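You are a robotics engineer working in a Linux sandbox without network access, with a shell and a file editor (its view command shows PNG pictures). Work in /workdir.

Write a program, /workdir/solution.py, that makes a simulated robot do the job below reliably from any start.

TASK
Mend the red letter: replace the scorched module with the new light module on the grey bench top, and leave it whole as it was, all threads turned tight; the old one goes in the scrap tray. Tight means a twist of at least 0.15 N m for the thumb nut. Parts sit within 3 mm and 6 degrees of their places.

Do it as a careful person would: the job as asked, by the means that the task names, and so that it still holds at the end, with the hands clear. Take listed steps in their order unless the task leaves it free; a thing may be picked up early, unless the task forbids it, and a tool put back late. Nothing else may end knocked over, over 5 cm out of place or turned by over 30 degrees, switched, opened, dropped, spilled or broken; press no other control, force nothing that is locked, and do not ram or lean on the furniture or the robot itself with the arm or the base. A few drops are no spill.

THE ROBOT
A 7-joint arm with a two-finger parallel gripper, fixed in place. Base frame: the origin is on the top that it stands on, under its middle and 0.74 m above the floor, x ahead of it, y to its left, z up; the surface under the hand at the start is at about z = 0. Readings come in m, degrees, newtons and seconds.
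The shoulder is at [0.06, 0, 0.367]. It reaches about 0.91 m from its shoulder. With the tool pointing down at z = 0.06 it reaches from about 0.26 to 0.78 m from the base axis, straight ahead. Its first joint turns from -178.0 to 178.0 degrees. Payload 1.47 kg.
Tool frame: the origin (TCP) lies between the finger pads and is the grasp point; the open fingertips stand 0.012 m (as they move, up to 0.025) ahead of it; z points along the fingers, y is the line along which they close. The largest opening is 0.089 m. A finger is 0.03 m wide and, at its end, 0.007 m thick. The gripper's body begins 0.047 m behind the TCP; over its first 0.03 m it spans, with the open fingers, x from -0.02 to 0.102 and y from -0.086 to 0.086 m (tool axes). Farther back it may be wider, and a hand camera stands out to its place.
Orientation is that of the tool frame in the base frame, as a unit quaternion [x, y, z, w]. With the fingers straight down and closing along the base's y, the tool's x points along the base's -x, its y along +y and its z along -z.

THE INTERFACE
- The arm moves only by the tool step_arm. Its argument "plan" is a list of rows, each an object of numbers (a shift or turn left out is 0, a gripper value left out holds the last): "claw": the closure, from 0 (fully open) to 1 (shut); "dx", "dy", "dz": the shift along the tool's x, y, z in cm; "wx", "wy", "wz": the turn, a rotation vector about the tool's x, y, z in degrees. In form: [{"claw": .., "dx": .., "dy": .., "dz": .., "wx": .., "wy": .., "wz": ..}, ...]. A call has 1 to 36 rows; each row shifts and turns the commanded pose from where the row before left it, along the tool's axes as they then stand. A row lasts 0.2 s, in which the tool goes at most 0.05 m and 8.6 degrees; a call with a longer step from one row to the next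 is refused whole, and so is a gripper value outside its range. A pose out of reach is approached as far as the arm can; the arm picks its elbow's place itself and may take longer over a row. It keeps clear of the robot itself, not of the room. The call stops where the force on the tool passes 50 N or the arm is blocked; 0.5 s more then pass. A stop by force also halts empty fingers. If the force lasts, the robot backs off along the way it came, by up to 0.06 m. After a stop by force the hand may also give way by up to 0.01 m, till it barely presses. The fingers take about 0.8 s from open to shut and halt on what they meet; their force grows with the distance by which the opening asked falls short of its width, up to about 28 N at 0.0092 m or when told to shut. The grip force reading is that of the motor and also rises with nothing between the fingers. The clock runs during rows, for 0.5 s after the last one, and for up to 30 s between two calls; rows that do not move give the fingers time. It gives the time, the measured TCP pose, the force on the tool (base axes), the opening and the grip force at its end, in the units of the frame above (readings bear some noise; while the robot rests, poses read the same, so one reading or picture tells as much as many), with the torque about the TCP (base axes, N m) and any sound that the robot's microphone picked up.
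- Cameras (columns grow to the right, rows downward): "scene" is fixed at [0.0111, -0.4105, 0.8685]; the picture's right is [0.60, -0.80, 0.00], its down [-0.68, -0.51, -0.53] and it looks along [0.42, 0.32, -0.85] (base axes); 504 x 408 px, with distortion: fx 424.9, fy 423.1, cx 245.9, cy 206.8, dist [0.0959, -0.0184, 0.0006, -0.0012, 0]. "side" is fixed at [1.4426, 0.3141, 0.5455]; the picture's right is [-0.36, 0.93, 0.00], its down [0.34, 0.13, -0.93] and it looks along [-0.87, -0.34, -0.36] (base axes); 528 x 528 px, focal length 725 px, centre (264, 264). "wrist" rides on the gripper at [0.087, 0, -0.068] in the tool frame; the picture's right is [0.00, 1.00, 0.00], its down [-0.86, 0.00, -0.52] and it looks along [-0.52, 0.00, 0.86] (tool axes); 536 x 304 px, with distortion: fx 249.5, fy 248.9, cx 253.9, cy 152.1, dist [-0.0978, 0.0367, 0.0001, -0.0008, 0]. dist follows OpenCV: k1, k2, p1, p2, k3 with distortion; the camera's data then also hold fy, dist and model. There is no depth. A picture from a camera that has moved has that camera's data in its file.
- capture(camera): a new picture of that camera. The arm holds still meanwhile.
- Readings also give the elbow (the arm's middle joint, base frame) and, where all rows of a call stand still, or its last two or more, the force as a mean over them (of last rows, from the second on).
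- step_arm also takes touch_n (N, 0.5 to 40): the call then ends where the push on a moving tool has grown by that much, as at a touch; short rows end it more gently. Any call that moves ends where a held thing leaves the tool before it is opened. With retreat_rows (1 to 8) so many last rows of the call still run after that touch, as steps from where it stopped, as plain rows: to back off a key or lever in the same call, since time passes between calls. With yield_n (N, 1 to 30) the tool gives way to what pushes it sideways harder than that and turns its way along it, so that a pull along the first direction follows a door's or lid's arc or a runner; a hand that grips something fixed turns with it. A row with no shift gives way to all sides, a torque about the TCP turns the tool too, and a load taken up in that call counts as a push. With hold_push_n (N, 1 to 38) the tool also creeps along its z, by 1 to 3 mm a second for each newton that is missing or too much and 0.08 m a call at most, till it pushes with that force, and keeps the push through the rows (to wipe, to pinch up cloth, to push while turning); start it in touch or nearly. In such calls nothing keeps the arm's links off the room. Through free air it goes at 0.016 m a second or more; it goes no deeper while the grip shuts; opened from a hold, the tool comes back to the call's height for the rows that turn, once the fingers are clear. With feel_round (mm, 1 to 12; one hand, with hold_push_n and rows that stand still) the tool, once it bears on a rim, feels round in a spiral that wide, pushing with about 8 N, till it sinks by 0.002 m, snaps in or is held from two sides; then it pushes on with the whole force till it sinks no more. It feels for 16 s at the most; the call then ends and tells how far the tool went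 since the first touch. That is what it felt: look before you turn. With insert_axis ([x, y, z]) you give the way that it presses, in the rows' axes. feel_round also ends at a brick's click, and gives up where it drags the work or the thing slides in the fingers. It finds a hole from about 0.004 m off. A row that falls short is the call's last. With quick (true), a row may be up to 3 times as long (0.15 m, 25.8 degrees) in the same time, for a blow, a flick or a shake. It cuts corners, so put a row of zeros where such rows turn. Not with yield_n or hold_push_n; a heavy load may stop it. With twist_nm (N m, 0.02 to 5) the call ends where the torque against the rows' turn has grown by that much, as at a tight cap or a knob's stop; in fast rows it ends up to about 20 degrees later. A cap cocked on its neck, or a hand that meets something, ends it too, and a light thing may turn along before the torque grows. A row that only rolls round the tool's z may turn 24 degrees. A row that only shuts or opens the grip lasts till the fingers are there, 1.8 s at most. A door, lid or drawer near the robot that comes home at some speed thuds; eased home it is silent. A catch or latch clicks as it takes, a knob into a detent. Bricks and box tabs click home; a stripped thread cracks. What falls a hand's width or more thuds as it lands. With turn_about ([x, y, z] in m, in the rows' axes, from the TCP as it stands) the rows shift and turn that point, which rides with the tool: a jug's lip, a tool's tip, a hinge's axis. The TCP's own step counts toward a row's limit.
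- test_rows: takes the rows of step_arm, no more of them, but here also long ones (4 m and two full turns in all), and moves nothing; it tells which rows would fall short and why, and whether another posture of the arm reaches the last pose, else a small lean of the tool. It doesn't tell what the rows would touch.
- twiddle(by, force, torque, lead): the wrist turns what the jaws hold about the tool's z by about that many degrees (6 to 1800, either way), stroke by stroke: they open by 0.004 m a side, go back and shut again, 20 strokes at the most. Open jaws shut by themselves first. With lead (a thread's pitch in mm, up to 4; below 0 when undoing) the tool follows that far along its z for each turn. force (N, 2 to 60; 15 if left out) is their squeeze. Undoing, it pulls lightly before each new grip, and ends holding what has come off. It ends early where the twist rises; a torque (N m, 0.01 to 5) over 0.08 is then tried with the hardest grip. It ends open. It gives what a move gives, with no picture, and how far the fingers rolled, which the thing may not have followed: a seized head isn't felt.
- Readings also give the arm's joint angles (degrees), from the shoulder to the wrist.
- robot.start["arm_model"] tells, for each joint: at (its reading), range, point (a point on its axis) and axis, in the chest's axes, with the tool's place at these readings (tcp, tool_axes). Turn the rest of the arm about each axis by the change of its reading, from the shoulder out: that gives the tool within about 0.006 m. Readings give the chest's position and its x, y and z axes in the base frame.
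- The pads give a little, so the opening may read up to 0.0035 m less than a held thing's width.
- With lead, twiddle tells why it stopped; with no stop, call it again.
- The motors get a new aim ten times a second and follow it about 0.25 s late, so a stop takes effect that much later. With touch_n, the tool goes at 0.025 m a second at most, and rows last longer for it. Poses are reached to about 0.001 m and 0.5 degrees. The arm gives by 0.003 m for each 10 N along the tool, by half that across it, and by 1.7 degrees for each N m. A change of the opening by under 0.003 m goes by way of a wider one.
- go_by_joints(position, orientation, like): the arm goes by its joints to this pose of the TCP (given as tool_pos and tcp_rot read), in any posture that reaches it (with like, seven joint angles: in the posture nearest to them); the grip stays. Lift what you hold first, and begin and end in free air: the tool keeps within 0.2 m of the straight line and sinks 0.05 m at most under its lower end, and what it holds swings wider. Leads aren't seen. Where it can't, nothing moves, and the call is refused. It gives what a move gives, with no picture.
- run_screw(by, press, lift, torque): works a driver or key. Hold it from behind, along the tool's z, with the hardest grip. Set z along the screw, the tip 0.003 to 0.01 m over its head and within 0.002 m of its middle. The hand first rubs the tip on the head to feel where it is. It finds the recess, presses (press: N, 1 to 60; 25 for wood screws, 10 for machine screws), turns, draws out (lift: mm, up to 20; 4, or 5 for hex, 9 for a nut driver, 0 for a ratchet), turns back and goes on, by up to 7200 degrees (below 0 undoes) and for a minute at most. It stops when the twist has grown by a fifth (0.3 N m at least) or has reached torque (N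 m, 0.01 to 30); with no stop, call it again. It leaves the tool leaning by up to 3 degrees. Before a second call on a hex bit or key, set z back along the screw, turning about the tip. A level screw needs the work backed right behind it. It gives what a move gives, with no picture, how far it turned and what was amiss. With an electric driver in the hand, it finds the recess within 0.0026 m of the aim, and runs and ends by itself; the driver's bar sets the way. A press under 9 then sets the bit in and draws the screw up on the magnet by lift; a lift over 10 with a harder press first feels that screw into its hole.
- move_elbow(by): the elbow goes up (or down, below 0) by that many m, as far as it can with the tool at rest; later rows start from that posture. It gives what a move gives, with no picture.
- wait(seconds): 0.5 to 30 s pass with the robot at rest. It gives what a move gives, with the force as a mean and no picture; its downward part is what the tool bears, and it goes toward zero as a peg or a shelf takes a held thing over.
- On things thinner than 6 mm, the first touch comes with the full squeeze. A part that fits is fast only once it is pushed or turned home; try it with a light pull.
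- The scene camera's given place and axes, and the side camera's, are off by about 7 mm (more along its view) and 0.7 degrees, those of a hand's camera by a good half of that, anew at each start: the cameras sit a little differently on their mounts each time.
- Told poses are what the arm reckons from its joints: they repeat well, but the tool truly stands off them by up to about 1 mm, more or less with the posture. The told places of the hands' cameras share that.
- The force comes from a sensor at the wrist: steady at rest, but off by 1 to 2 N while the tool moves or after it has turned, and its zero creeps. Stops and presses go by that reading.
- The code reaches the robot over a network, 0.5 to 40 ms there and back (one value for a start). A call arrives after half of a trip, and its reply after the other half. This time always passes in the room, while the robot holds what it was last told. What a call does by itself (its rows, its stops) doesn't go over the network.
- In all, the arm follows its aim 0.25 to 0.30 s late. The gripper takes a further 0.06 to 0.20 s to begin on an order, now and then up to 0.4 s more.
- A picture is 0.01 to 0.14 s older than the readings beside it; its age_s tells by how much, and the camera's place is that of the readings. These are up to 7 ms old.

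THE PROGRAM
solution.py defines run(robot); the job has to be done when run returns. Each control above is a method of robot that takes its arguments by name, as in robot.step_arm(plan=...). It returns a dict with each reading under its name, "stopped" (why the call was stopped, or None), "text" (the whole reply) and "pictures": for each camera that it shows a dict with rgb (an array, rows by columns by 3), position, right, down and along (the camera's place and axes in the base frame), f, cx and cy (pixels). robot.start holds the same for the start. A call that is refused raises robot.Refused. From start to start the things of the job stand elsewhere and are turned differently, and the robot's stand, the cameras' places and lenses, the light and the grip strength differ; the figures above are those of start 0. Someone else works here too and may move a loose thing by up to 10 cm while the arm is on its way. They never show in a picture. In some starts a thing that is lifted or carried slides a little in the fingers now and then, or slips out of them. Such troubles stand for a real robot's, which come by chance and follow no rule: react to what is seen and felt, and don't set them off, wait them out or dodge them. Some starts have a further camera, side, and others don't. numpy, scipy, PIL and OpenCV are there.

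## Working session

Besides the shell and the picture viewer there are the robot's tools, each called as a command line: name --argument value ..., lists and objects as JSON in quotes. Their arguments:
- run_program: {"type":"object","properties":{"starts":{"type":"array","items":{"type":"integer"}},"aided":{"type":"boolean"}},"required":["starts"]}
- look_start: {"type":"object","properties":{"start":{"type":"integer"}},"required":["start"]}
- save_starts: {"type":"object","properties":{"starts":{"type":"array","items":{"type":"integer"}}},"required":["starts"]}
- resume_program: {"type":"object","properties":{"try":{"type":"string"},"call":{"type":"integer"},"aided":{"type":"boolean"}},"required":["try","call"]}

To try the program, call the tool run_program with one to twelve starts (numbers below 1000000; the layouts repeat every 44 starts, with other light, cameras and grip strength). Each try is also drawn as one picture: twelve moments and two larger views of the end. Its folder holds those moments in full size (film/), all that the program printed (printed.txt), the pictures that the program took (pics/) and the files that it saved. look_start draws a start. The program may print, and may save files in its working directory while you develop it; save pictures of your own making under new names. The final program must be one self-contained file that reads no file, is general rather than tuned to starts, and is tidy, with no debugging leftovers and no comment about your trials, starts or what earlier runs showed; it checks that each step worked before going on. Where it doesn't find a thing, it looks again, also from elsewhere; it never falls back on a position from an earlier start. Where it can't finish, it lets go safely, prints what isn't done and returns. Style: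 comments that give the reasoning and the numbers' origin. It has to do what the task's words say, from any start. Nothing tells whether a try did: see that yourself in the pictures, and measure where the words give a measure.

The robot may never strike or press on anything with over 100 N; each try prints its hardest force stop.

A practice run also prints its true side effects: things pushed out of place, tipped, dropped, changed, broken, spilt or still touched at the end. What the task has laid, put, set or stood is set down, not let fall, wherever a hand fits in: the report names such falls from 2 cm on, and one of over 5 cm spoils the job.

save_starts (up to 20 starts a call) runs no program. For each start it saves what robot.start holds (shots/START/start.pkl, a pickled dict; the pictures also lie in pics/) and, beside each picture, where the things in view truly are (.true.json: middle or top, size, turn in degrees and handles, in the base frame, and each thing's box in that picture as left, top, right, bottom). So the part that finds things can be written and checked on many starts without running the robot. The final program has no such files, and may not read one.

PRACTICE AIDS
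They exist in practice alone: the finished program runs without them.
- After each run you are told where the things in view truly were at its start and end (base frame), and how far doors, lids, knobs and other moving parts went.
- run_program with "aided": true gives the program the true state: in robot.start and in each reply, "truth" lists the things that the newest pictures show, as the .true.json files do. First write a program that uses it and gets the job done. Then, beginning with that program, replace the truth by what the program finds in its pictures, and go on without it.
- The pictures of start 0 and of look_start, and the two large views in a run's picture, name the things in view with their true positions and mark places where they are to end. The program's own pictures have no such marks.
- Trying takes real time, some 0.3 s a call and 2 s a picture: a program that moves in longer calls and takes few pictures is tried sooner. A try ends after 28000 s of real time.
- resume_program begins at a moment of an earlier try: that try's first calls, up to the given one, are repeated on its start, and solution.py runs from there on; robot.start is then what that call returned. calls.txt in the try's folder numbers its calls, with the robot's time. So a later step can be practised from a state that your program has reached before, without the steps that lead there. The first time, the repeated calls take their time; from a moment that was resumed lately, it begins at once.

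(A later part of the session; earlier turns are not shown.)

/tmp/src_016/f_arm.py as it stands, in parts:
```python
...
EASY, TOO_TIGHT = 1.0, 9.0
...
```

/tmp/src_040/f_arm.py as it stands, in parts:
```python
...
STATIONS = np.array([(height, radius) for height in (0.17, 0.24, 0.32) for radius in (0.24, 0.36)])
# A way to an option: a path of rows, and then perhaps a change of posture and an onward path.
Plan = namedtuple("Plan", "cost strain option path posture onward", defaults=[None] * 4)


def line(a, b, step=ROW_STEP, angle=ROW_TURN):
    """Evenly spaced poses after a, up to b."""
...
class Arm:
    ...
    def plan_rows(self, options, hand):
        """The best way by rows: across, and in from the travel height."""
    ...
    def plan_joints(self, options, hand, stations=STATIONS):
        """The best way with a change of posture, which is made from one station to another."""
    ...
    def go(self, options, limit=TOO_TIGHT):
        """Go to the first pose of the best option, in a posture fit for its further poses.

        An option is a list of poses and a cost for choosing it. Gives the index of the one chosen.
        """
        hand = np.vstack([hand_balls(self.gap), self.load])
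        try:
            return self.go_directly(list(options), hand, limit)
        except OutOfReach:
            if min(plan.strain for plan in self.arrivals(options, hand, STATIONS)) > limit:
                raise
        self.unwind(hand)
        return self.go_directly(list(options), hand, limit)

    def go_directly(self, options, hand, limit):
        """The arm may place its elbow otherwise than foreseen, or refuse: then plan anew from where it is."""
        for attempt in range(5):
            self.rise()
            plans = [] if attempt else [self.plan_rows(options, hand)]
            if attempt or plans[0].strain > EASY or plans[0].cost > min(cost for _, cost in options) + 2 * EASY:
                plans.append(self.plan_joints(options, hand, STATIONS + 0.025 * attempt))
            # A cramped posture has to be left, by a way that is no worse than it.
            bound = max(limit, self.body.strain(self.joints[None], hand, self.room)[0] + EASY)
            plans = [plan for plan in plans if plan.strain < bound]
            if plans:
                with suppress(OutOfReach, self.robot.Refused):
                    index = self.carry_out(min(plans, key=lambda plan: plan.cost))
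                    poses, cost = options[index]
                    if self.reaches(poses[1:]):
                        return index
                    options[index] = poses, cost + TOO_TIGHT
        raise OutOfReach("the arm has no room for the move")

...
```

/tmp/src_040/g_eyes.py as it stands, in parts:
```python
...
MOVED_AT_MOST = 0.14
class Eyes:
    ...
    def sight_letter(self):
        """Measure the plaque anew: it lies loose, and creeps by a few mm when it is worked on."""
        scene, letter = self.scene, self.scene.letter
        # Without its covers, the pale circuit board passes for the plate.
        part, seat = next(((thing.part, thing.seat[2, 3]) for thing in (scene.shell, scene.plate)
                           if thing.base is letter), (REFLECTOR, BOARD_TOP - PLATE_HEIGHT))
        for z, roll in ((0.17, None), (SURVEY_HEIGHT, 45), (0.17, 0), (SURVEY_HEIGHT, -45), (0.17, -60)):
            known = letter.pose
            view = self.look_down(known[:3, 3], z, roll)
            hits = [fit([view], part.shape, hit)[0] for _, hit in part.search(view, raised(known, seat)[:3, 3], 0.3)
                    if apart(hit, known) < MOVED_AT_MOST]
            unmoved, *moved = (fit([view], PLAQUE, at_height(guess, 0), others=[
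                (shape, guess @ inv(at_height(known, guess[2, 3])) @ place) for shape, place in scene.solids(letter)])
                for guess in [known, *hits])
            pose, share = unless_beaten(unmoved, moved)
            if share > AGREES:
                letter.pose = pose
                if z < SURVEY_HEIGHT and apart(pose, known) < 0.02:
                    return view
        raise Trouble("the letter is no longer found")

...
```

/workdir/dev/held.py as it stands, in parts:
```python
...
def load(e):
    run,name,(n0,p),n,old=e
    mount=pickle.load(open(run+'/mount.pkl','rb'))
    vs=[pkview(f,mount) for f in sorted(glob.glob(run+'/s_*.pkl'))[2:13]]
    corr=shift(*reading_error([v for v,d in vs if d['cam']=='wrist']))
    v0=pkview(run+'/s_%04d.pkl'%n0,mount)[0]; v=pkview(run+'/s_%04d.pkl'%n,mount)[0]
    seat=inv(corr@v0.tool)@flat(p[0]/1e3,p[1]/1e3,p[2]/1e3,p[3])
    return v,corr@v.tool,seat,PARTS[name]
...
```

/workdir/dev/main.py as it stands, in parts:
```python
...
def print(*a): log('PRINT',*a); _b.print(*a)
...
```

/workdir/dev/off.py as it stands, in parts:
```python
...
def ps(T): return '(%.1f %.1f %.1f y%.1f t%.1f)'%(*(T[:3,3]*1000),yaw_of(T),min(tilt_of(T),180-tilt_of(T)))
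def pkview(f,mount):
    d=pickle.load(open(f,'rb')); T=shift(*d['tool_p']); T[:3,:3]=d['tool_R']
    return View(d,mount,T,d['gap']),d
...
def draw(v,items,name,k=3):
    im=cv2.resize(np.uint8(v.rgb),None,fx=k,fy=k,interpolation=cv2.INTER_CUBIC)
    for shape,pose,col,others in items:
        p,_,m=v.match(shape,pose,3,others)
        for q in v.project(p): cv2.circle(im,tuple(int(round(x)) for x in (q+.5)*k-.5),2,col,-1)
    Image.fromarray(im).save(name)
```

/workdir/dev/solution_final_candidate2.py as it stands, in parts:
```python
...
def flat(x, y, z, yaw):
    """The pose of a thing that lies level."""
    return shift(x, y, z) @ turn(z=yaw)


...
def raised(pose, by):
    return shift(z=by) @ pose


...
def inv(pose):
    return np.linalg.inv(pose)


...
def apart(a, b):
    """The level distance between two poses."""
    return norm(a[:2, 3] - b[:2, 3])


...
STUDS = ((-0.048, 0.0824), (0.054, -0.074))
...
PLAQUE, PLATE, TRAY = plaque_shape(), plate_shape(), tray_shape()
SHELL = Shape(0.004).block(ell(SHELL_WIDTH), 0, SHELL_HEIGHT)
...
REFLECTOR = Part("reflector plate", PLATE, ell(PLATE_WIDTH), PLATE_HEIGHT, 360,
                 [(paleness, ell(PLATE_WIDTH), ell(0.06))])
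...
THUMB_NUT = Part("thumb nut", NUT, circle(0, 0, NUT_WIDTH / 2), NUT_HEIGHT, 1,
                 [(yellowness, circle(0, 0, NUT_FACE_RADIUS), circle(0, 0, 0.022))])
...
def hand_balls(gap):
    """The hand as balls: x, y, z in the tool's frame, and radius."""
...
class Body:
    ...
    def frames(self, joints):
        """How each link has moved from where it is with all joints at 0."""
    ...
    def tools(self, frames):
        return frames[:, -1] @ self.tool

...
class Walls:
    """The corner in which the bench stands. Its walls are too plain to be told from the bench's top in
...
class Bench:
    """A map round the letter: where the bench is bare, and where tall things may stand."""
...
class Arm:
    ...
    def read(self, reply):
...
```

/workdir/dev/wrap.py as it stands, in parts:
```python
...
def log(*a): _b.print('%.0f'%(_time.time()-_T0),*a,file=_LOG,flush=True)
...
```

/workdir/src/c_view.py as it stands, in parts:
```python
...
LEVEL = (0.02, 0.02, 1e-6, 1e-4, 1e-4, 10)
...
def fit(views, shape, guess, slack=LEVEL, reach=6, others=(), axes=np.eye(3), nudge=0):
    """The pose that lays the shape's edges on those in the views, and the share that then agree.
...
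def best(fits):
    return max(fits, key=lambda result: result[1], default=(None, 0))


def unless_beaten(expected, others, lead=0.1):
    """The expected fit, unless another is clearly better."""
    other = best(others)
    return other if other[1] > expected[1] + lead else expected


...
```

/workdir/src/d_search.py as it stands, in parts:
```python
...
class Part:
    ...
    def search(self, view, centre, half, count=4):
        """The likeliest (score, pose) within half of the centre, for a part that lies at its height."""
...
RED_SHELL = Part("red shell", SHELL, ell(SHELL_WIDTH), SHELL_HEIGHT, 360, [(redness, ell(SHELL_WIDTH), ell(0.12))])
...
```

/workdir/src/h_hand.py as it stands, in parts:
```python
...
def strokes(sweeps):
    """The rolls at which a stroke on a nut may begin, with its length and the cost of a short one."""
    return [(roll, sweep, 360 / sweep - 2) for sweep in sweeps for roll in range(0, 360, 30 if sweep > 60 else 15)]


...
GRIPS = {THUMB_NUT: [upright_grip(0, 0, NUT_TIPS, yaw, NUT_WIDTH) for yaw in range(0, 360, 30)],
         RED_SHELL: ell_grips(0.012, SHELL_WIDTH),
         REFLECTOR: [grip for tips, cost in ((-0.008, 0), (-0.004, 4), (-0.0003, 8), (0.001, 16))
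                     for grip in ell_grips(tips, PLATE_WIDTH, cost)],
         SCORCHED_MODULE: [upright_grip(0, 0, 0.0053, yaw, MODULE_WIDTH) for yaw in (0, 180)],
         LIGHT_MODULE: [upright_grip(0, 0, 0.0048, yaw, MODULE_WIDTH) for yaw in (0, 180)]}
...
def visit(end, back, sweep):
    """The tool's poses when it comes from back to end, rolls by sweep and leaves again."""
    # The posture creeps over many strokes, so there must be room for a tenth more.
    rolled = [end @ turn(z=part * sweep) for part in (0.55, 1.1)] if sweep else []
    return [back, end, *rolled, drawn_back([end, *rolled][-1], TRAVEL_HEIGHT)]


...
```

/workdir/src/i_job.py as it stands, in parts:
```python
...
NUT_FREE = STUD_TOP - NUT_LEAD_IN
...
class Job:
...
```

```bash
cd /workdir && sed -n 700,890p runs/045_start54009/log.txt | sed -e "s/{'stopped': .stopped in row \([0-9]*\): the force on the tool changed.*/STOP\1/" -e "s/{'stopped': .stopped in row \([0-9]*\): the \(torque\|twist\).*/TWIST\1/" -e 's/, /,/g' -e 's/^[0-9]* //' -e 's/twist_nm=0.15000000000000002/tw/' | cut -c1-170 | awk 'NR<30 || NR>140 || NR%6==0'
```

```text
   confirm letter (256.9 -267.3 -0.0 y-179.6 t0.0) -> (257.4 -267.4 -0.0 y-179.5 t0.0) share 0.99 
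>> insert
#380 step n=3 t693 (203.6 -193.6 109.4 y165.6 t0.3) F [1.78,1.27,0.76] T [-0.2,0.23,0.0] g22.9/28 q [-84,-12,40,174,26,18,124] 
#381 step touch_n=4 n=5 t694 (204.0 -193.1 90.3 y165.6 t0.4) F [-0.3,0.3,-0.6] T [-0.05,-0.05,0.01] g22.9/28 q [-89,-4,42,174,20,10,128] 
#382 step n=3 t696 (204.0 -193.1 89.3 y165.1 t0.5) F [-0.05,0.15,-0.4] T [-0.03,-0.01,0.0] g22.9/28 q [-91,-4,43,174,16,10,131] 
#383 step n=3 t697 (203.8 -194.5 90.2 y165.6 t0.2) F [-0.02,0.18,-0.45] T [-0.01,0.0,0.01] g22.9/28 q [-90,-4,43,174,17,10,130] 
#384 step n=3 t698 (204.0 -193.2 89.9 y165.6 t0.5) F [-0.04,0.12,-0.56] T [0.01,0.02,0.0] g22.9/28 q [-91,-4,43,174,16,10,130] 
#385 step touch_n=2 n=9 t700 (203.4 -192.2 84.1 y165.6 t0.5) F [-0.9,-0.1,-0.6] T [0.03,-0.13,0.01] g22.9/28 q [-94,-2,44,174,9,8,135] STOP8
>> screw_down
#386 step tw n=2 t701 (203.2 -192.6 84.0 y150.5 t0.6) F [-1.3,2.3,0.1] T [0.0,0.1,-0.01] g22.9/28 q [-95,-2,45,174,10,8,150] 
#387 step n=3 t704 (203.6 -192.8 84.2 y165.6 t0.7) F [-0.5,2.4,1.5] T [-0.03,0.01,0.0] g22.3/28 q [-93,-2,43,174,10,8,134] 
#388 step tw n=3 t705 (203.7 -193.0 84.0 y135.1 t0.2) F [1.1,-0.9,0.7] T [-0.06,0.16,-0.01] g22.3/28 q [-94,-2,44,174,10,8,165] 
#389 step n=4 t707 (203.6 -192.8 83.8 y165.3 t0.3) F [-1.0,0.8,0.1] T [-0.03,-0.01,0.01] g22.3/28 q [-91,-2,40,174,8,8,136] 
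#390 step tw n=3 t708 (203.4 -193.1 83.7 y135.5 t0.3) F [0.3,1.1,0.9] T [-0.06,0.1,0.03] g22.3/28 q [-92,-2,41,174,9,7,165] 
#391 step n=4 t711 (203.8 -192.8 84.1 y165.4 t0.4) F [0.6,2.8,3.4] T [0.05,0.01,0.0] g22.3/28 q [-89,-2,38,174,8,8,136] 
#392 step tw n=3 t712 (203.4 -193.3 84.0 y135.5 t0.3) F [0.3,1.1,2.6] T [-0.03,0.05,0.0] g22.3/28 q [-89,-2,39,174,10,8,164] 
#393 step n=4 t714 (203.9 -192.9 83.7 y165.6 t0.4) F [-0.4,-0.4,-0.1] T [0.04,-0.04,0.02] g22.3/28 q [-87,-1,36,174,7,8,136] 
#394 step tw n=3 t716 (203.3 -193.5 83.7 y135.6 t0.3) F [0.9,0.6,1.2] T [-0.01,0.1,-0.02] g22.3/28 q [-87,-1,36,174,9,7,165] 
#395 step n=4 t718 (203.7 -193.0 83.9 y165.6 t0.3) F [0.5,2.2,4.8] T [0.04,-0.01,0.0] g22.3/28 q [-84,-2,33,174,7,8,136] 
#396 step tw n=3 t719 (203.4 -193.2 83.8 y135.3 t0.3) F [0.7,1.7,4.1] T [0.02,0.06,-0.02] g22.3/28 q [-85,-2,34,174,8,7,166] 
#397 step n=4 t722 (203.7 -193.0 83.4 y165.4 t0.3) F [0.2,0.1,0.2] T [-0.07,0.02,-0.01] g22.3/28 q [-82,-1,31,174,6,7,137] 
#398 step tw n=3 t723 (203.4 -193.5 83.3 y135.4 t0.2) F [0.7,1.1,2.4] T [0.01,0.09,-0.03] g22.3/28 q [-83,-1,32,174,7,7,166] 
#399 step n=4 t726 (203.6 -193.2 83.9 y165.6 t0.3) F [-1.1,-1.2,0.0] T [0.0,0.06,0.01] g22.3/28 q [-80,-1,29,174,6,8,137] 
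#400 step tw n=3 t727 (203.9 -193.1 83.8 y135.3 t0.2) F [-1.4,0.4,3.2] T [-0.07,0.11,0.04] g22.3/28 q [-81,-1,30,174,7,7,166] 
#401 step n=4 t729 (203.9 -192.8 83.4 y165.5 t0.3) F [0.9,2.6,4.3] T [0.13,-0.03,0.01] g22.3/28 q [-78,-1,27,174,5,7,138] 
#402 step tw n=3 t730 (203.7 -193.2 83.4 y135.4 t0.3) F [1.3,-0.4,0.2] T [-0.03,0.07,-0.02] g22.3/28 q [-79,-1,28,174,6,7,167] 
#403 step n=4 t732 (203.7 -193.0 83.1 y165.8 t0.3) F [-1.0,-0.6,-0.3] T [-0.07,0.01,0.02] g22.3/28 q [-77,-1,25,174,4,7,138] 
#404 step tw n=3 t734 (203.4 -193.3 83.0 y135.3 t0.2) F [1.4,2.1,2.7] T [0.01,0.03,-0.01] g22.3/27 q [-77,-1,25,174,5,7,168] 
#405 step n=4 t736 (204.2 -193.0 83.7 y165.8 t0.2) F [-0.4,-0.3,-0.2] T [-0.08,0.07,-0.02] g22.3/28 q [-75,-1,23,174,4,7,138] 
#406 step tw n=3 t737 (203.8 -193.5 83.6 y135.5 t0.2) F [-0.6,-1.5,-0.1] T [-0.07,0.13,0.0] g22.3/28 q [-76,-1,24,174,5,7,168] 
#412 step tw n=3 t748 (203.7 -192.9 83.4 y135.4 t0.2) F [0.3,-0.1,0.2] T [-0.07,0.12,-0.02] g22.3/28 q [-70,-1,18,174,4,7,168] 
#418 step tw n=3 t759 (203.7 -193.0 82.3 y135.6 t0.4) F [0.0,0.3,0.3] T [-0.15,0.1,-0.04] g22.0/28 q [-66,-1,13,174,4,7,168] 
#424 step tw n=3 t770 (203.6 -193.1 82.6 y135.4 t0.4) F [1.1,1.8,1.2] T [-0.06,0.06,-0.01] g22.0/28 q [-61,-1,8,174,4,7,168] 
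#430 step tw n=3 t781 (203.6 -193.1 81.7 y135.4 t0.4) F [0.8,0.8,0.4] T [-0.01,0.02,0.02] g22.0/28 q [-57,0,4,174,3,7,169] 
#436 step tw n=3 t792 (203.9 -192.7 81.7 y135.6 t0.5) F [-1.3,0.0,0.2] T [-0.15,0.15,0.0] g22.0/28 q [-53,0,1,174,3,7,168] 
#442 step tw n=3 t803 (204.1 -192.7 80.9 y135.4 t0.3) F [1.0,-1.2,0.6] T [-0.04,0.04,-0.02] g22.0/28 q [-50,0,-3,174,2,6,170] 
#448 step tw n=3 t814 (203.3 -193.2 80.9 y135.5 t0.3) F [-1.4,-0.3,1.3] T [-0.11,0.16,0.01] g22.3/28 q [-47,0,-6,174,3,6,168] 
#454 step tw n=3 t826 (204.1 -193.2 81.1 y135.3 t0.4) F [-0.2,0.4,0.5] T [-0.04,0.04,0.03] g22.3/28 q [-44,0,-9,174,2,7,170] 
#460 step tw n=3 t837 (203.6 -192.6 80.7 y135.4 t0.5) F [-0.5,1.6,0.3] T [-0.05,0.12,0.03] g22.3/28 q [-42,0,-11,174,2,7,170] 
#466 step tw n=3 t849 (203.5 -193.5 80.4 y135.5 t0.6) F [-1.9,-0.2,3.8] T [-0.06,0.07,-0.01] g22.3/28 q [-40,0,-13,174,3,7,169] 
#472 step tw n=3 t861 (203.7 -193.6 79.6 y135.5 t0.5) F [0.8,-0.2,0.7] T [-0.14,-0.03,0.0] g22.3/27 q [-37,0,-15,174,4,6,168] 
#478 step tw n=3 t873 (203.8 -193.6 79.3 y135.2 t0.4) F [-2.0,-0.7,1.6] T [-0.04,0.26,0.03] g22.3/28 q [-35,0,-17,174,3,6,169] 
#484 step tw n=3 t885 (203.3 -193.2 79.3 y135.5 t0.5) F [1.7,-0.7,0.1] T [-0.01,0.13,0.03] g22.0/28 q [-33,0,-19,174,5,6,167] 
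#490 step tw n=3 t897 (203.7 -192.9 79.2 y135.3 t0.5) F [-2.8,0.5,6.8] T [-0.02,0.31,0.02] g22.3/28 q [-31,1,-21,174,5,6,168] 
#496 step tw n=3 t909 (203.6 -193.5 78.5 y135.4 t0.3) F [-3.1,0.6,8.6] T [-0.06,0.26,0.02] g22.3/28 q [-29,1,-23,174,7,6,166] 
#502 step tw n=3 t921 (203.9 -193.2 78.4 y135.6 t0.3) F [-0.3,0.9,2.8] T [-0.06,0.09,-0.04] g22.0/28 q [-27,1,-25,174,6,6,167] 
#508 step twist_nm=0.1 n=4 t934 (203.3 -193.1 78.0 y135.6 t0.3) F [-1.5,0.1,2.2] T [-0.06,0.2,0.03] g22.0/28 q [-25,1,-26,174,6,6,167] 
#514 step twist_nm=0.1 n=4 t946 (203.4 -193.3 77.8 y135.3 t0.4) F [-6.9,2.6,17.5] T [-0.07,0.27,-0.03] g22.0/28 q [-24,1,-28,174,7,6,166] 
#517 step n=4 t954 (203.6 -192.8 77.6 y165.5 t0.5) F [0.4,-1.2,0.1] T [0.09,-0.06,-0.01] g22.0/28 q [-25,1,-26,174,10,6,134] 
#518 step twist_nm=0.1 n=4 t955 (204.1 -192.6 77.2 y135.3 t0.3) F [1.6,-0.4,0.3] T [-0.02,0.14,0.01] g22.0/28 q [-21,1,-29,174,9,5,165] 
#519 step n=4 t957 (203.5 -192.7 77.5 y165.5 t0.3) F [-4.2,3.1,12.4] T [0.03,0.07,-0.03] g22.0/28 q [-24,1,-28,174,7,5,137] 
#520 step twist_nm=0.1 n=4 t959 (203.9 -192.9 77.4 y135.5 t0.3) F [1.3,2.0,0.3] T [-0.16,0.03,-0.01] g22.0/28 q [-20,2,-30,174,10,5,164] 
#521 step n=4 t962 (203.9 -192.8 77.2 y165.6 t0.3) F [-2.4,3.7,9.4] T [-0.02,-0.02,-0.03] g22.0/27 q [-23,2,-28,174,7,5,136] 
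#522 step twist_nm=0.1 n=4 t963 (203.4 -193.5 77.0 y135.2 t0.4) F [-5.5,2.7,15.4] T [-0.04,0.2,-0.02] g22.0/28 q [-20,2,-31,174,10,6,165] 
#523 step n=4 t966 (203.9 -193.0 78.1 y165.8 t0.5) F [-3.0,3.4,12.7] T [0.01,0.03,-0.03] g22.3/28 q [-22,1,-29,174,7,6,136] 
#524 step twist_nm=0.1 n=4 t967 (203.4 -193.6 77.6 y135.6 t0.6) F [-6.3,2.7,17.3] T [-0.08,0.2,-0.02] g22.3/28 q [-20,1,-31,173,9,6,165] 
#525 step n=4 t970 (203.9 -193.0 77.5 y165.4 t0.4) F [1.3,1.2,0.2] T [-0.07,-0.04,0.02] g22.3/27 q [-22,1,-28,174,9,6,135] 
#526 step twist_nm=0.1 n=4 t972 (203.3 -193.6 77.3 y135.1 t0.3) F [-6.2,0.4,15.5] T [0.05,0.3,0.04] g22.3/28 q [-19,2,-31,174,12,5,163] 
#527 step n=4 t975 (204.2 -192.3 77.0 y165.3 t0.4) F [0.9,1.0,0.1] T [-0.06,-0.05,0.02] g22.3/28 q [-22,2,-29,174,9,6,136] 
#528 step twist_nm=0.1 n=4 t976 (203.5 -193.1 77.0 y135.6 t0.5) F [-4.5,2.4,15.1] T [-0.08,0.17,-0.02] g22.3/28 q [-18,2,-31,174,14,5,161] 
#529 step n=4 t979 (203.4 -192.8 77.2 y165.5 t0.4) F [-4.0,1.7,10.7] T [0.02,0.1,-0.01] g22.0/28 q [-21,2,-30,174,8,6,136] 
#530 step twist_nm=0.1 n=4 t981 (203.7 -193.2 76.9 y136.0 t0.4) F [-3.2,3.6,13.6] T [-0.04,0.07,-0.04] g22.0/28 q [-17,2,-33,174,11,5,163] 
#531 step n=4 t983 (204.1 -193.0 77.6 y165.8 t0.5) F [-1.9,0.6,4.1] T [0.1,0.07,0.07] g22.0/28 q [-19,2,-31,174,9,6,135] 
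#532 step twist_nm=0.1 n=4 t984 (204.0 -193.1 77.6 y163.4 t0.4) F [-0.3,1.4,3.5] T [-0.02,0.03,-0.12] g22.0/28 q [-19,2,-31,174,10,6,137] TWIST3
#533 step n=3 t986 (204.1 -193.1 77.4 y165.8 t0.4) F [-1.2,2.4,5.5] T [-0.08,-0.09,-0.08] g22.3/28 q [-19,2,-31,174,10,6,134] 
>> wring
#534 step n=1 t987 (204.1 -193.2 77.4 y162.9 t0.4) F [-1.5,0.4,2.3] T [-0.06,-0.04,0.14] g22.3/28 q [-19,2,-31,174,10,6,137] 
#535 step n=1 t988 (204.1 -193.3 77.4 y160.4 t0.3) F [-0.2,0.1,0.2] T [-0.07,0.03,0.17] g22.3/28 q [-18,2,-32,174,10,5,140] 
#536 step n=1 t989 (204.2 -193.4 77.4 y157.3 t0.3) F [-2.7,1.0,7.9] T [-0.06,0.01,0.12] g22.0/28 q [-18,2,-32,174,10,5,143] 
#537 step n=1 t989 (204.3 -193.6 77.1 y154.2 t0.2) F [-2.5,1.9,9.7] T [-0.04,0.17,0.17] g22.3/28 q [-18,2,-32,174,10,5,146] 
#538 step n=1 t990 (203.9 -192.9 77.1 y151.5 t0.2) F [2.2,0.9,0.1] T [-0.17,0.03,0.2] g22.3/28 q [-17,2,-33,174,10,5,149] 
#539 step n=1 t991 (203.7 -192.7 77.0 y148.4 t0.3) F [-1.2,0.5,3.8] T [-0.05,0.02,0.2] g22.3/28 q [-17,2,-33,174,11,5,151] 
#540 step n=1 t992 (203.9 -192.8 76.8 y145.5 t0.6) F [-3.3,3.9,13.7] T [-0.04,0.15,0.23] g22.3/27 q [-16,2,-34,173,10,6,154] 
#541 step n=1 t992 (203.5 -191.7 76.8 y142.4 t0.7) F [-0.2,3.5,3.6] T [-0.02,-0.02,0.09] g22.3/28 q [-16,2,-34,174,10,6,158] 
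#542 step n=1 t993 (204.1 -192.3 77.1 y139.3 t0.5) F [0.9,2.1,0.3] T [-0.14,0.05,0.2] g22.3/28 q [-16,2,-34,174,11,6,160] 
#543 step n=1 t994 (203.6 -193.1 77.7 y136.3 t0.3) F [1.5,1.1,0.5] T [-0.21,0.05,0.21] g22.9/28 q [-15,1,-35,174,9,6,164] 
#544 step n=1 t995 (203.7 -193.1 77.7 y135.8 t0.3) F [0.77,0.87,-0.73] T [-0.11,0.09,0.0] g30.8/0 q [-15,1,-35,174,9,6,164] 
>> release letter(257.4 -267.4 -0.0 y-179.5 t0.0)
#545 step n=1 t996 (203.6 -193.0 77.6 y135.8 t0.3) F [0.62,0.81,0.23] T [-0.14,0.06,0.01] g44.8/0 q [-15,2,-35,174,9,6,164] 
#546 step n=5 t998 (203.8 -193.6 117.2 y135.8 t0.5) F [0.19,1.01,0.47] T [-0.11,0.08,0.0] g44.8/0 q [-45,-13,-11,174,-7,19,175] 
#547 cap wrist
   confirm letter (257.4 -267.4 -0.0 y-179.5 t0.0) -> (257.4 -267.4 -0.0 y-179.5 t0.0) share 0.29 UNSEEN
>> sight_letter
   plan_rows n24 cost 0.29 worst 0.20 opt 3 0.2s
#548 step n=9 t1001 (258.3 -266.9 169.5 y-179.2 t0.1) F [-0.33,0.03,-0.03] T [-0.01,-0.03,0.0] g44.8/0 q [-38,-9,-16,156,-4,32,129] 
#549 cap wrist
   search red shell 0.75(242.4 -272.4 10.0 y174.8 t0.0) 0.2s
   fit ['SHELL'] (242.4 -272.4 10.0 y174.8 t0.0) -> (242.7 -270.6 10.0 y174.5 t0.0) 0.55
   fit ['PLAQUE'] (257.4 -267.4 0.0 y-179.5 t0.0) -> (253.3 -270.8 -0.0 y174.8 t0.0) 0.57
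   fit ['PLAQUE'] (242.7 -270.6 0.0 y174.5 t0.0) -> (242.8 -269.8 -0.0 y174.9 t0.0) 0.95
   search thumb nut 0.93(199.5 -191.3 50.0 y0.0 t0.0) 0.0s
   confirm thumb nut (195.5 -191.3 50.0 y174.9 t0.0) -> (195.5 -191.3 50.0 y174.9 t0.0) share 0.34 UNSEEN
>> find_loose thumb nut(195.5 -191.3 50.0 y174.9 t0.0)
#550 step n=1 t1003 (258.3 -266.8 170.3 y-179.2 t0.1) F [-0.31,-0.03,-0.06] T [0.02,-0.03,0.01] g88.7/0 q [-38,-9,-16,156,-4,33,129] 
>> poses_of_small thumb nut(195.5 -191.3 50.0 y174.9 t0.0)
>> look_round
   plan_rows n12 cost 1.84 worst 0.56 opt 4 0.2s
#551 step n=36 t1011 (192.0 -202.4 195.4 y105.6 t0.1) F [-1.7,-1.4,-0.7] T [0.21,-0.24,0.0] g88.7/0 q [-17,-47,-48,169,-41,54,-132] 
#552 step n=8 t1013 (171.9 -174.1 198.9 y145.1 t0.2) F [-1.11,-0.41,-0.39] T [0.08,-0.12,0.0] g88.7/0 q [-17,-64,-50,174,-48,68,-167] 
```

```bash
cd /workdir && sed -n 672,699p runs/045_start54009/log.txt | cut -c1-190; cat > /tmp/t5.py <<'E'
exec(open('/workdir/dev/off.py').read())
run='/workdir/runs/045_start54009'
mount=pickle.load(open(run+'/mount.pkl','rb'))
v,d=pkview(run+'/s_0549.pkl',mount); print(d.get('age_s'))
a=flat(.2428,-.2698,0,174.9); b=flat(.2484,-.2701,0,175.0)
for g in (a,b):
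    p,s=fit([v],PLAQUE,g,others=[(SHELL,raised(g,.01))]); print('plaque',ps(p),s)
    p,s=fit([v],SHELL,raised(g,.01)); print('shell',ps(p),s)
for r in (6,8,10,14): 
    p,s=fit([v],SHELL,flat(.2424,-.2724,.01,174.8),reach=r); print(r,ps(p),s)
print(RED_SHELL.cell,[(round(s,2),ps(p)) for s,p in RED_SHELL.search(v,(.2574,-.2674,.01),.3)])
draw(v,[(PLAQUE,a,(0,255,0),[(SHELL,raised(a,.01))]),(SHELL,raised(a,.01),(0,0,255),())],'/tmp/d1.png',2)
E
python /tmp/t5.py; sed -n '/^class Part/,/^def blobs/p' src/d_search.py | head -90
```

```text
1026 >> transfer thumb nut(192.3 -292.6 10.0 y-44.6 t0.0) letter(256.9 -267.3 -0.0 y-179.6 t0.0)
1026 >> fetch thumb nut(192.3 -292.6 10.0 y-44.6 t0.0)
1026 >> pick thumb nut(192.3 -292.6 10.0 y-44.6 t0.0)
1026 >> grasp thumb nut(192.3 -292.6 10.0 y-44.6 t0.0)
1026 #365 step n=1 t666 (257.1 -267.1 170.8 y-20.4 t0.2) F [-1.26, -1.28, -0.5] T [0.17, -0.18, -0.01] g36.7/0 q [-108, -16, 57, 156, 24, 35, -51] 
1026    plan_rows n12 cost 0.24 worst 0.06 opt 5 0.2s
1029 #366 step n=20 t671 (192.0 -291.7 78.5 y105.2 t0.2) F [-0.13, -0.51, -0.17] T [0.05, 0.0, -0.01] g36.7/0 q [-103, 12, 30, 158, -29, 13, -149] 
1030 #367 test_rows {'n': 2} {}
1031 #368 cap wrist
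1031    confirm thumb nut (192.3 -292.6 10.0 y-44.6 t0.0) -> (191.3 -292.8 10.0 y-44.6 t0.0) share 1.00 
1032 #369 step n=3 t672 (192.2 -292.6 72.7 y105.7 t0.3) F [-0.28, -0.25, -0.09] T [0.01, -0.04, 0.0] g36.4/0 q [-101, 14, 28, 157, -33, 12, -147] 
1033 #370 step touch_n=4 n=9 t674 (192.2 -292.9 38.0 y105.2 t0.2) F [0.0, 0.1, 0.0] T [-0.02, 0.0, 0.0] g36.4/0 q [-89, 22, 13, 154, -45, 7, -137] 
1033 >> shut_on
1034 #371 step n=1 t676 (192.2 -292.9 37.9 y105.2 t0.2) F [0.05, 0.13, -0.14] T [-0.02, 0.02, 0.0] g22.9/28 q [-89, 22, 13, 154, -45, 7, -137] 
1035 #372 step n=1 t676 (192.2 -292.9 37.9 y105.2 t0.2) F [0.08, 0.17, -0.21] T [0.01, 0.03, 0.0] g22.9/28 q [-89, 22, 13, 154, -45, 7, -137] 
1036 #373 cap wrist
1036    fit ['NUT'] (191.3 -292.8 10.0 y-44.8 t0.0) -> (191.2 -292.8 10.0 y-44.8 t0.0) 0.97
1036 >> draws_free
1038 #374 step touch_n=3 n=8 t678 (191.8 -292.8 77.6 y105.2 t0.2) F [0.1, -0.3, -0.2] T [0.03, 0.02, -0.01] g22.9/28 q [-104, 13, 31, 157, -29, 13, -150] 
1038 >> bring letter(256.9 -267.3 -0.0 y-179.6 t0.0)
1039 #375 step n=4 t680 (191.9 -293.0 105.1 y105.2 t0.2) F [0.08, -0.23, -0.19] T [0.09, 0.04, -0.01] g22.9/28 q [-112, 5, 44, 159, -11, 18, -163] 
1040    plan_rows n72 cost 17.13 worst 6.00 opt 61 0.7s
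1042    plan_joints cost 15.90 worst 14.17 opt 4 [ -53.  -21.   -1.  139.   -0.   62. -144.] 1.6s
1053 #376 step n=36 t690 (206.9 -204.3 109.2 y-178.6 t0.3) F [1.3, 1.1, 0.3] T [-0.17, 0.22, 0.01] g22.9/28 q [-85, -10, 37, 172, 21, 17, 110] 
1055 #377 step n=5 t692 (203.7 -193.6 109.4 y165.6 t0.3) F [1.79, 1.29, 0.73] T [-0.2, 0.23, 0.0] g22.9/28 q [-84, -12, 40, 174, 26, 18, 124] 
1055 #378 test_rows {'n': 4} {}
1057 #379 cap wrist
1057    held thumb nut moved [0. 0. 0.] [0. 0. 0.] share 0.97 (202.5 -193.9 81.5 y15.6 t0.1) true
0.037
plaque (242.6 -269.8 -0.0 y174.7 t0.0) 0.7777777777777778
shell (242.7 -270.6 10.0 y174.5 t0.0) 0.5414847161572053
plaque (248.4 -270.3 -0.0 y174.7 t0.0) 0.7567567567567568
shell (247.9 -271.1 10.0 y174.7 t0.0) 0.9787234042553191
6 (242.7 -270.6 10.0 y174.5 t0.0) 0.5502183406113537
8 (247.9 -271.1 10.0 y174.7 t0.0) 0.9787234042553191
10 (247.9 -271.1 10.0 y174.7 t0.0) 0.9829787234042553
14 (247.9 -271.1 10.0 y174.7 t0.0) 0.9829787234042553
0.005 [(np.float32(0.75), '(247.4 -272.4 10.0 y174.8 t0.0)')]
class Part:
    """A kind of thing: its edges, its outline and height, and the marks by which it is found from above.

    A mark is a measure that is high inside one outline and low from there out to a second.
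    The part looks the same after a turn by period.
    """

    def __init__(self, name, shape, outline, height, period, marks):
        self.name, self.shape, self.height, self.period, self.marks = name, shape, height, period, marks
        self.corners = np.vstack([lifted(outline, 0), lifted(outline, height)])
        self.middle = np.array([0, 0, height / 2])
        self.small = norm(outline).max() < 0.03
        self.cell = 0.002 if self.small else 0.005
        self.radius = max(norm(outer).max() for _, _, outer in marks or [(None, None, outline)])

    def stencil(self, outline, yaw):
        half = int(self.radius / self.cell) + 1
        corners = apply(turn(z=yaw), lifted(outline, 0))[:, :2] / self.cell + half + 0.5
        fine = cv2.fillPoly(np.zeros((8 * half + 4,) * 2, np.float32), [np.int32(4 * corners)], 1)
        return cv2.resize(fine, None, fx=0.25, fy=0.25, interpolation=cv2.INTER_AREA)

    def search(self, view, centre, half, count=4):
        """The likeliest (score, pose) within half of the centre, for a part that lies at its height."""
        points = level_grid(centre, half, self.cell, centre[2] + self.height)
        colours, seen = view.colours(view.project(points)), view.shows(points)
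        evidence = [np.float32(measure(colours) * seen) for measure, _, _ in self.marks]
        yaws = np.arange(0, self.period, np.degrees(1.5 * self.cell / self.radius))
        scores = np.ones((len(yaws), *seen.shape), np.float32)
        for score, yaw in zip(scores, yaws):
            for image, (_, inner, outer) in zip(evidence, self.marks):
                inside = self.stencil(inner, yaw)
                around = np.maximum(self.stencil(outer, yaw) - inside, 0)
                kernel = inside / inside.sum() - around / around.sum()
                np.minimum(score, cv2.filter2D(image, -1, kernel, borderType=cv2.BORDER_REPLICATE), out=score)
        best, found = scores.max(0), []
        while len(found) < count and best.max() > 0.25:
            at = np.unravel_index(best.argmax(), best.shape)
            found.append((best[at], flat(*points[at][:2], centre[2], yaws[scores[:, at[0], at[1]].argmax()])))
            best[norm(points - points[at]) < self.radius] = 0
        return found

    def search_near(self, view, centre):
        return self.search(view, centre, 0.04 + 2 * self.radius) if self.marks else []


def level_grid(centre, half, cell, z):
    steps = cell * np.arange(-int(half / cell), int(half / cell) + 1)
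    x, y = np.meshgrid(centre[0] + steps, centre[1] + steps)
    return np.stack([x, y, np.full_like(x, z)], -1)


MODULE_SURROUND, TRAY_OUTLINE = oblong(0.05, 0.032), oblong(TRAY_LENGTH, TRAY_WIDTH)
LETTER = Part("letter", PLAQUE, rectangle(PLAQUE_X, PLAQUE_Y), PLAQUE_TOP, 360, [])
RED_SHELL = Part("red shell", SHELL, ell(SHELL_WIDTH), SHELL_HEIGHT, 360, [(redness, ell(SHELL_WIDTH), ell(0.12))])
REFLECTOR = Part("reflector plate", PLATE, ell(PLATE_WIDTH), PLATE_HEIGHT, 360,
                 [(paleness, ell(PLATE_WIDTH), ell(0.06))])
LIGHT_MODULE = Part("light module", MODULE, MODULE_OUTLINE, MODULE_HEIGHT, 180,
                    [(paleness, MODULE_OUTLINE, MODULE_SURROUND),
                     (yellowness, circle(0, 0, LENS_RADIUS), MODULE_SURROUND)])
SCORCHED_MODULE = Part("scorched module", SOOTY_MODULE, MODULE_OUTLINE, MODULE_HEIGHT, 180,
                       [(darkness, MODULE_OUTLINE, MODULE_SURROUND)])
THUMB_NUT = Part("thumb nut", NUT, circle(0, 0, NUT_WIDTH / 2), NUT_HEIGHT, 1,
                 [(yellowness, circle(0, 0, NUT_FACE_RADIUS), circle(0, 0, 0.022))])
SCRAP_TRAY = Part("scrap tray", TRAY, TRAY_OUTLINE, TRAY_HEIGHT, 180, [(yellowness, TRAY_OUTLINE, oblong(0.17, 0.14))])


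# ---------------------------------------------------------------- small things that have fallen

def distance_from(solids, points):
    """How far points are from the bench and from the solids."""
    return np.min([points[..., 2], *(shape.distance(pose, points) for shape, pose in solids)], axis=0)


def blobs(views, measure, centre, half, solids):
```

View /tmp/d1.png

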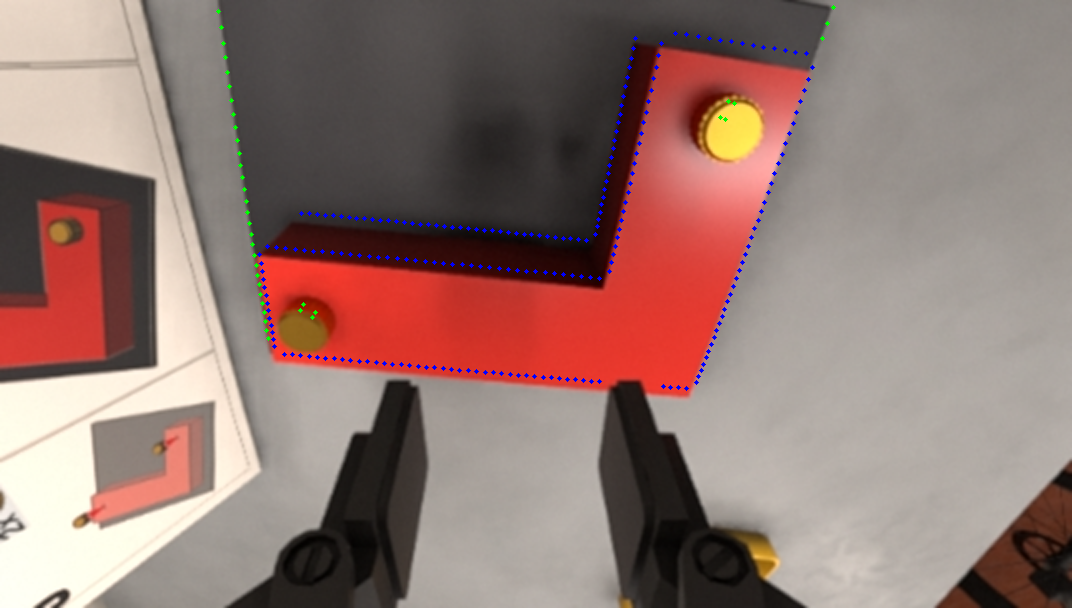

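```bash
cd /workdir && python - <<'E'
import glob,re
for f in sorted(glob.glob('runs/0[34]*/log.txt')):
    L=open(f).read().split('\n'); out=[]
    for i,l in enumerate(L):
        m=re.search(r'plan_rows n(\d+) cost (\S+) worst (\S+) opt (\S+)',l)
        if m and float(m.group(2))>6:
            j=re.search(r'plan_joints cost (\S+) worst (\S+) opt (\d+)',L[i+1])
            c=float(m.group(2)); 
            if j and (float(j.group(2))<9 and float(j.group(1))<6): continue
            out.append('n%s r%.0f/%.0f/%s'%(m.group(1),c,float(m.group(3)),m.group(4))+(' j%.0f/%.0f/%s'%(float(j.group(1)),float(j.group(2)),j.group(3)) if j else ''))
    n=sum('>> unwind' in l for l in L)
    out=[o for o in out if o.startswith('n72')]
    if out: s=int(f.split('start')[1].split('/')[0]); print(f[5:-8],'L%d'%(s%44),'unw',n,' | '.join(out[:4]))
E
```

```text
030_start292 L28 unw 1 n72 r132/30/8 j10/3/34
031_start375 L23 unw 0 n72 r132/31/10 j10/4/28 | n72 r132/30/3 j8/2/42
031_start377 L25 unw 0 n72 r123/9/64 j6/0/41
032_start377 L25 unw 0 n72 r124/10/64 j6/0/29
033_start400 L4 unw 0 n72 r133/30/9 j6/0/33
033_start402 L6 unw 0 n72 r132/31/3 j6/0/33
033_start424 L28 unw 1 n72 r132/30/1 j10/3/34 | n72 r139/31/18 j165/51/20
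034_start418 L22 unw 0 n72 r133/31/11 j8/2/34
034_start424 L28 unw 0 n72 r132/30/0 j10/3/34
034_start427 L31 unw 0 n72 r133/31/9 j8/2/34
034_start434 L38 unw 0 n72 r132/30/5 j6/0/33 | n72 r11/6/26 j6/0/43
034_start442 L2 unw 0 n72 r133/30/9 j8/2/34 | n72 r132/30/7 j6/1/24
034_start468 L28 unw 1 n72 r132/30/6 j12/4/33
035_start486 L2 unw 0 n72 r132/30/7 j8/2/34
035_start506 L22 unw 0 n72 r132/30/7 j8/2/34
035_start512 L28 unw 1 n72 r133/30/2 j10/3/34
035_start515 L31 unw 0 n72 r133/31/9 j8/2/34
035_start522 L38 unw 0 n72 r136/31/41 j6/0/33
040_start13004 L24 unw 0 n72 r132/30/3 j7/0/33
040_start14030 L38 unw 0 n72 r132/31/6 j6/0/33
040_start16044 L28 unw 1 n72 r132/30/5 j10/3/34 | n72 r132/31/10 j6/0/32
040_start17030 L2 unw 0 n72 r133/31/4 j8/2/34
040_start18027 L31 unw 0 n72 r132/30/9 j8/2/34
040_start21012 L24 unw 0 n72 r132/18/39 j6/0/33
040_start22022 L22 unw 0 n72 r133/30/11 j8/2/34
042_start29031 L35 unw 0 n72 r20/7/64 j6/0/41
042_start31042 L22 unw 0 n72 r132/31/1 j8/2/34
042_start33031 L31 unw 0 n72 r132/30/9 j8/2/34
042_start34040 L28 unw 0 n72 r132/30/7 j10/3/34 | n72 r6/2/30 j7/1/30
042_start35026 L2 unw 0 n72 r133/31/6 j8/2/34
045_start54009 L21 unw 0 n72 r17/6/61 j16/14/4
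045_start55023 L23 unw 0 n72 r132/30/10 j10/3/28 | n72 r14/8/32 j8/2/44
045_start56036 L24 unw 0 n72 r130/16/39 j6/0/33
045_start60004 L32 unw 0 n72 r132/30/9 j6/0/33 | n72 r8/6/13 j6/0/44
```

```bash
cd /workdir && python - <<'E'
import glob,re
n=0
for f in sorted(glob.glob('runs/0[34]*/log.txt')):
    L=open(f).read().split('\n'); out=[]
    for i,l in enumerate(L):
        m=re.search(r'plan_rows n(\d+) cost (\S+) worst (\S+) opt (\S+)',l)
        if m:
            n+=1
            P=[(float(m.group(2)),float(m.group(3)))]
            j=re.search(r'plan_joints cost (\S+) worst (\S+) opt (\d+)',L[i+1])
            if j: P.append((float(j.group(1)),float(j.group(2))))
            P=[p for p in P if p[1]<9]
            if P and min(P)[0]>11:
                k=i
                while '>>' not in L[k]: k-=1
                print(f[5:-8],i,'n'+m.group(1),min(P),L[k][:60])
print(n)
E
```

```text
032_start360 635 n8 (15.16, 0.0) 1049 >> grasp reflector plate(111.0 359.7 23.3 y-174.6 t18.3
033_start424 605 n12 (11.89, 7.74) 1144 >> unwind
034_start427 474 n2 (12.43, 8.38) 881 >> grasp light module(1.2 -203.5 -0.0 y169.3 t0.0)
034_start468 178 n72 (11.56, 4.29) 303 >> grasp thumb nut(200.8 -42.2 50.0 y179.8 t0.0)
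035_start515 470 n2 (12.46, 8.4) 865 >> grasp light module(2.6 -203.6 -0.0 y169.7 t0.0)
040_start18027 470 n2 (12.51, 8.42) 735 >> grasp light module(2.1 -203.6 -0.0 y169.7 t0.0)
040_start22022 175 n141 (12.05, 0.0) 270 >> grasp thumb nut(176.0 -277.2 25.4 y6.2 t0.0)
042_start33031 475 n2 (12.32, 8.3) 634 >> grasp light module(2.7 -203.7 -0.0 y170.1 t0.0)
045_start54009 692 n72 (17.13, 6.0) 1038 >> bring letter(256.9 -267.3 -0.0 y-179.6 t0.0)
6384
```

save_starts --starts '[54009]'

```text
shots/54009: start.pkl, pics/000_scene.true.json, pics/000_wrist.true.json, pics/000_side.true.json
```

```bash
cd /workdir && grep -n "AWKWARD\|crept" src/*.py; cp -r src /tmp/src_045 && python - <<'E'
s=open('src/f_arm.py').read()
s=s.replace('''        try:
            return self.go_directly(list(options), hand, limit)
        except OutOfReach:''','''        try:
            # An awkward way is taken only after a fresh posture has offered no better one.
            return self.go_directly(list(options), hand, limit, AWKWARD)
        except OutOfReach:''')
s=s.replace('''    def go_directly(self, options, hand, limit):''','''    def go_directly(self, options, hand, limit, dearest=np.inf):''')
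s=s.replace('''            plans = [] if attempt else [self.plan_rows(options, hand)]
            if attempt or plans[0].strain > EASY or plans[0].cost > min(cost for _, cost in options) + 2 * EASY:''','''            plans, least = [] if attempt else [self.plan_rows(options, hand)], min(cost for _, cost in options)
            if attempt or plans[0].strain > EASY or plans[0].cost > least + 2 * EASY:''')
s=s.replace("plans = [plan for plan in plans if plan.strain < bound]","plans = [plan for plan in plans if plan.strain < bound and plan.cost < least + dearest]")
s=s.replace('''Plan = namedtuple("Plan", "cost strain option path posture onward", defaults=[None] * 4)
''','''Plan = namedtuple("Plan", "cost strain option path posture onward", defaults=[None] * 4)
# A plan costs this much when it is strained most of the way, or must make do with a poor option.
AWKWARD = 14
''')
open('src/f_arm.py','w').write(s)
s=open('src/g_eyes.py').read()
s=s.replace('''            hits = [fit([view], part.shape, hit)[0] for _, hit in part.search(view, raised(known, seat)[:3, 3], 0.3)
                    if apart(hit, known) < MOVED_AT_MOST]
''','''            hits = [hit for _, hit in part.search(view, raised(known, seat)[:3, 3], 0.3)]
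            covers = [fit([view], part.shape, hit, LEVEL, 10) for hit in hits if apart(hit, known) < MOVED_AT_MOST]
''')
s=s.replace('''                for guess in [known, *hits])
            pose, share = unless_beaten(unmoved, moved)
''','''                for guess in [known, *(cover for cover, _ in covers)])
            # Of the plaque only two parallel edges may show: a move along them is told by its cover alone.
            crept = any(share > 0.9 and apart(cover, unmoved[0]) > 0.0025 for cover, share in covers)
            pose, share = unless_beaten(unmoved, moved, -0.1 if crept else 0.1)
''')
open('src/g_eyes.py','w').write(s)
E
cat > /tmp/t6.py <<'E'
exec(open('/workdir/dev/off.py').read())
from types import SimpleNamespace as NS
import time
run='/workdir/runs/045_start54009'
mount=pickle.load(open(run+'/mount.pkl','rb'))
start=pickle.load(open('/workdir/shots/54009/start.pkl','rb'))
job=Job(NS(start=start,Refused=KeyError)); sc,arm=job.scene,job.arm
sc.letter.pose=flat(.2569,-.2673,0,-179.6); sc.walls=Walls(sc.letter.pose)
vs=[pkview(f,mount)[0] for f in sorted(glob.glob(run+'/s_*.pkl'))[:30]]
sc.bench=Bench([v for v in vs if v.tool[2,3]>.33][-4:],sc.letter.pose,sc.walls)
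arm.joints=np.array([-112,5,44,159,-11,18,-163.]); arm.pose=arm.body.tools(arm.body.frames(arm.joints[None]))[0]; arm.gap=.0229; print(ps(arm.pose))
seat=inv(GRIPS[THUMB_NUT][0].pose)
options=[]
for roll,sweep,cost in strokes(job.sweeps):
    end=sc.letter.pose@flat(*STUDS[1],NUT_FREE,roll)@inv(seat); options.append((visit(end,raised(end,.025),sweep),cost))
hand=hand_balls(arm.gap)
print(arm.plan_rows(options,hand)[:3])
for a in range(5):
    p=arm.plan_joints(options,hand,STATIONS+.025*a); print(a,p[:3],p.posture)
E
python /tmp/t6.py
```

```text
src/i_job.py:138:        """Whether the thing lies in that seat. If it seems not to, the letter may have crept unseen: look first."""
(193.5 -291.9 105.5 y105.4 t0.3)
(np.float64(19.57028993933214), np.float64(8.147754444577124), 71)
0 (np.float64(14.520392430362577), np.float64(12.722388048879301), np.int64(5)) [-132.05   41.16   98.53  151.47  124.38  -52.07 -139.25]
1 (np.float64(11.867719177816246), np.float64(10.039365521289426), np.int64(5)) [-130.47   43.03   98.78  144.86  126.87  -57.47 -143.3 ]
2 (np.float64(9.489390580395593), np.float64(7.620533238034496), np.int64(5)) [-127.92   44.42   98.41  137.89  128.7   -62.54 -146.71]
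3 (np.float64(8.196621807107661), np.float64(6.297594198034647), np.int64(5)) [-124.68   45.4    97.55  130.56  130.09  -67.33 -149.8 ]
4 (np.float64(7.444660767735143), np.float64(5.515520413685254), np.int64(5)) [-120.79   46.27   96.3   122.79  130.98  -72.08 -152.63]
```

```bash
cd /workdir && cat > /tmp/t7.py <<'E'
exec(open('/workdir/dev/off.py').read())
import re,os
cv2.setNumThreads(1)
n=0; D=[]
for run in sorted(glob.glob('/workdir/runs/04[025]_start*')+glob.glob('/workdir/runs/035_start*'))[int(sys.argv[1])::2]:
    L=open(run+'/log.txt').read().split('\n'); mount=pickle.load(open(run+'/mount.pkl','rb'))
    for i,l in enumerate(L):
        m=re.search(r'#(\d+) cap wrist',l)
        if not (m and re.search('search (red shell|reflector)',L[i+1]) and any("['PLAQUE']" in x for x in L[i+2:i+6])): continue
        k=next(x for x in L[i+2:i+6] if "['PLAQUE']" in x)
        g=re.search(r'\((\S+) (\S+) \S+ y(\S+) t\S+\) -> \((\S+) (\S+) \S+ y(\S+) t\S+\) (\S+)',k); g=list(map(float,g.groups()))
        z=re.search(r'\(\S+ \S+ (\S+) y',L[i+1])
        if not z: continue
        seat=float(z.group(1))/1e3; part=RED_SHELL if 'red shell' in L[i+1] else REFLECTOR
        known=flat(g[0]/1e3,g[1]/1e3,0,g[2]); un=flat(g[3]/1e3,g[4]/1e3,0,g[5])
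        v=pkview(run+'/s_%04d.pkl'%int(m.group(1)),mount)[0]
        hits=[flat(float(a)/1e3,float(b)/1e3,seat,float(c)) for a,b,c in re.findall(r'\((\S+) (\S+) \S+ y(\S+) t',L[i+1])]
        covers=[fit([v],part.shape,h,LEVEL,10) for h in hits if apart(h,known)<MOVED_AT_MOST]; n+=1
        if covers: c,s=best(covers); D.append((round(seat*1e3),s,apart(c,un)*1e3))
        if any(s>.9 and apart(c,un)>.0025 for c,s in covers): print(run[14:],m.group(1),seat,ps(un),g[6],[(ps(c),round(s,2)) for c,s in covers])
D=np.array(D); print(n)
for z in np.unique(D[:,0]):
    d=D[D[:,0]==z]; print(z,len(d),'share pct',np.percentile(d[:,1],[0,2,10,50,100]),'dist',np.percentile(d[:,2],[50,90,98,100]))
E
export OMP_NUM_THREADS=1; (python /tmp/t7.py 0 > /tmp/o0 & python /tmp/t7.py 1 > /tmp/o1; wait); cat /tmp/o0 /tmp/o1
```

```text
242
9.0 49 share pct [0.21 0.24 0.33 0.39 0.64] dist [  1.56   9.95  55.48 112.86]
10.0 142 share pct [0.49 0.52 0.67 0.98 1.  ] dist [ 0.87 13.97 19.59 96.43]
24.0 51 share pct [0.77 0.89 0.98 1.   1.  ] dist [0.77 1.22 1.42 1.51]
045_start54009 549 0.01 (253.3 -270.8 0.0 y174.8 t0.0) 0.57 [('(247.9 -271.1 10.0 y174.7 t0.0)', np.float64(0.98))]
045_start54009 569 0.01 (244.4 -269.7 0.0 y174.8 t0.0) 0.95 [('(248.0 -270.7 10.0 y174.8 t0.0)', np.float64(0.98))]
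246
9.0 48 share pct [0.2  0.21 0.31 0.39 0.67] dist [  1.26  10.83  54.2  106.25]
10.0 147 share pct [0.21 0.53 0.63 0.96 1.  ] dist [ 0.9  13.03 17.75 22.92]
24.0 51 share pct [0.9  0.92 0.99 1.   1.  ] dist [0.87 1.39 1.85 1.98]
```

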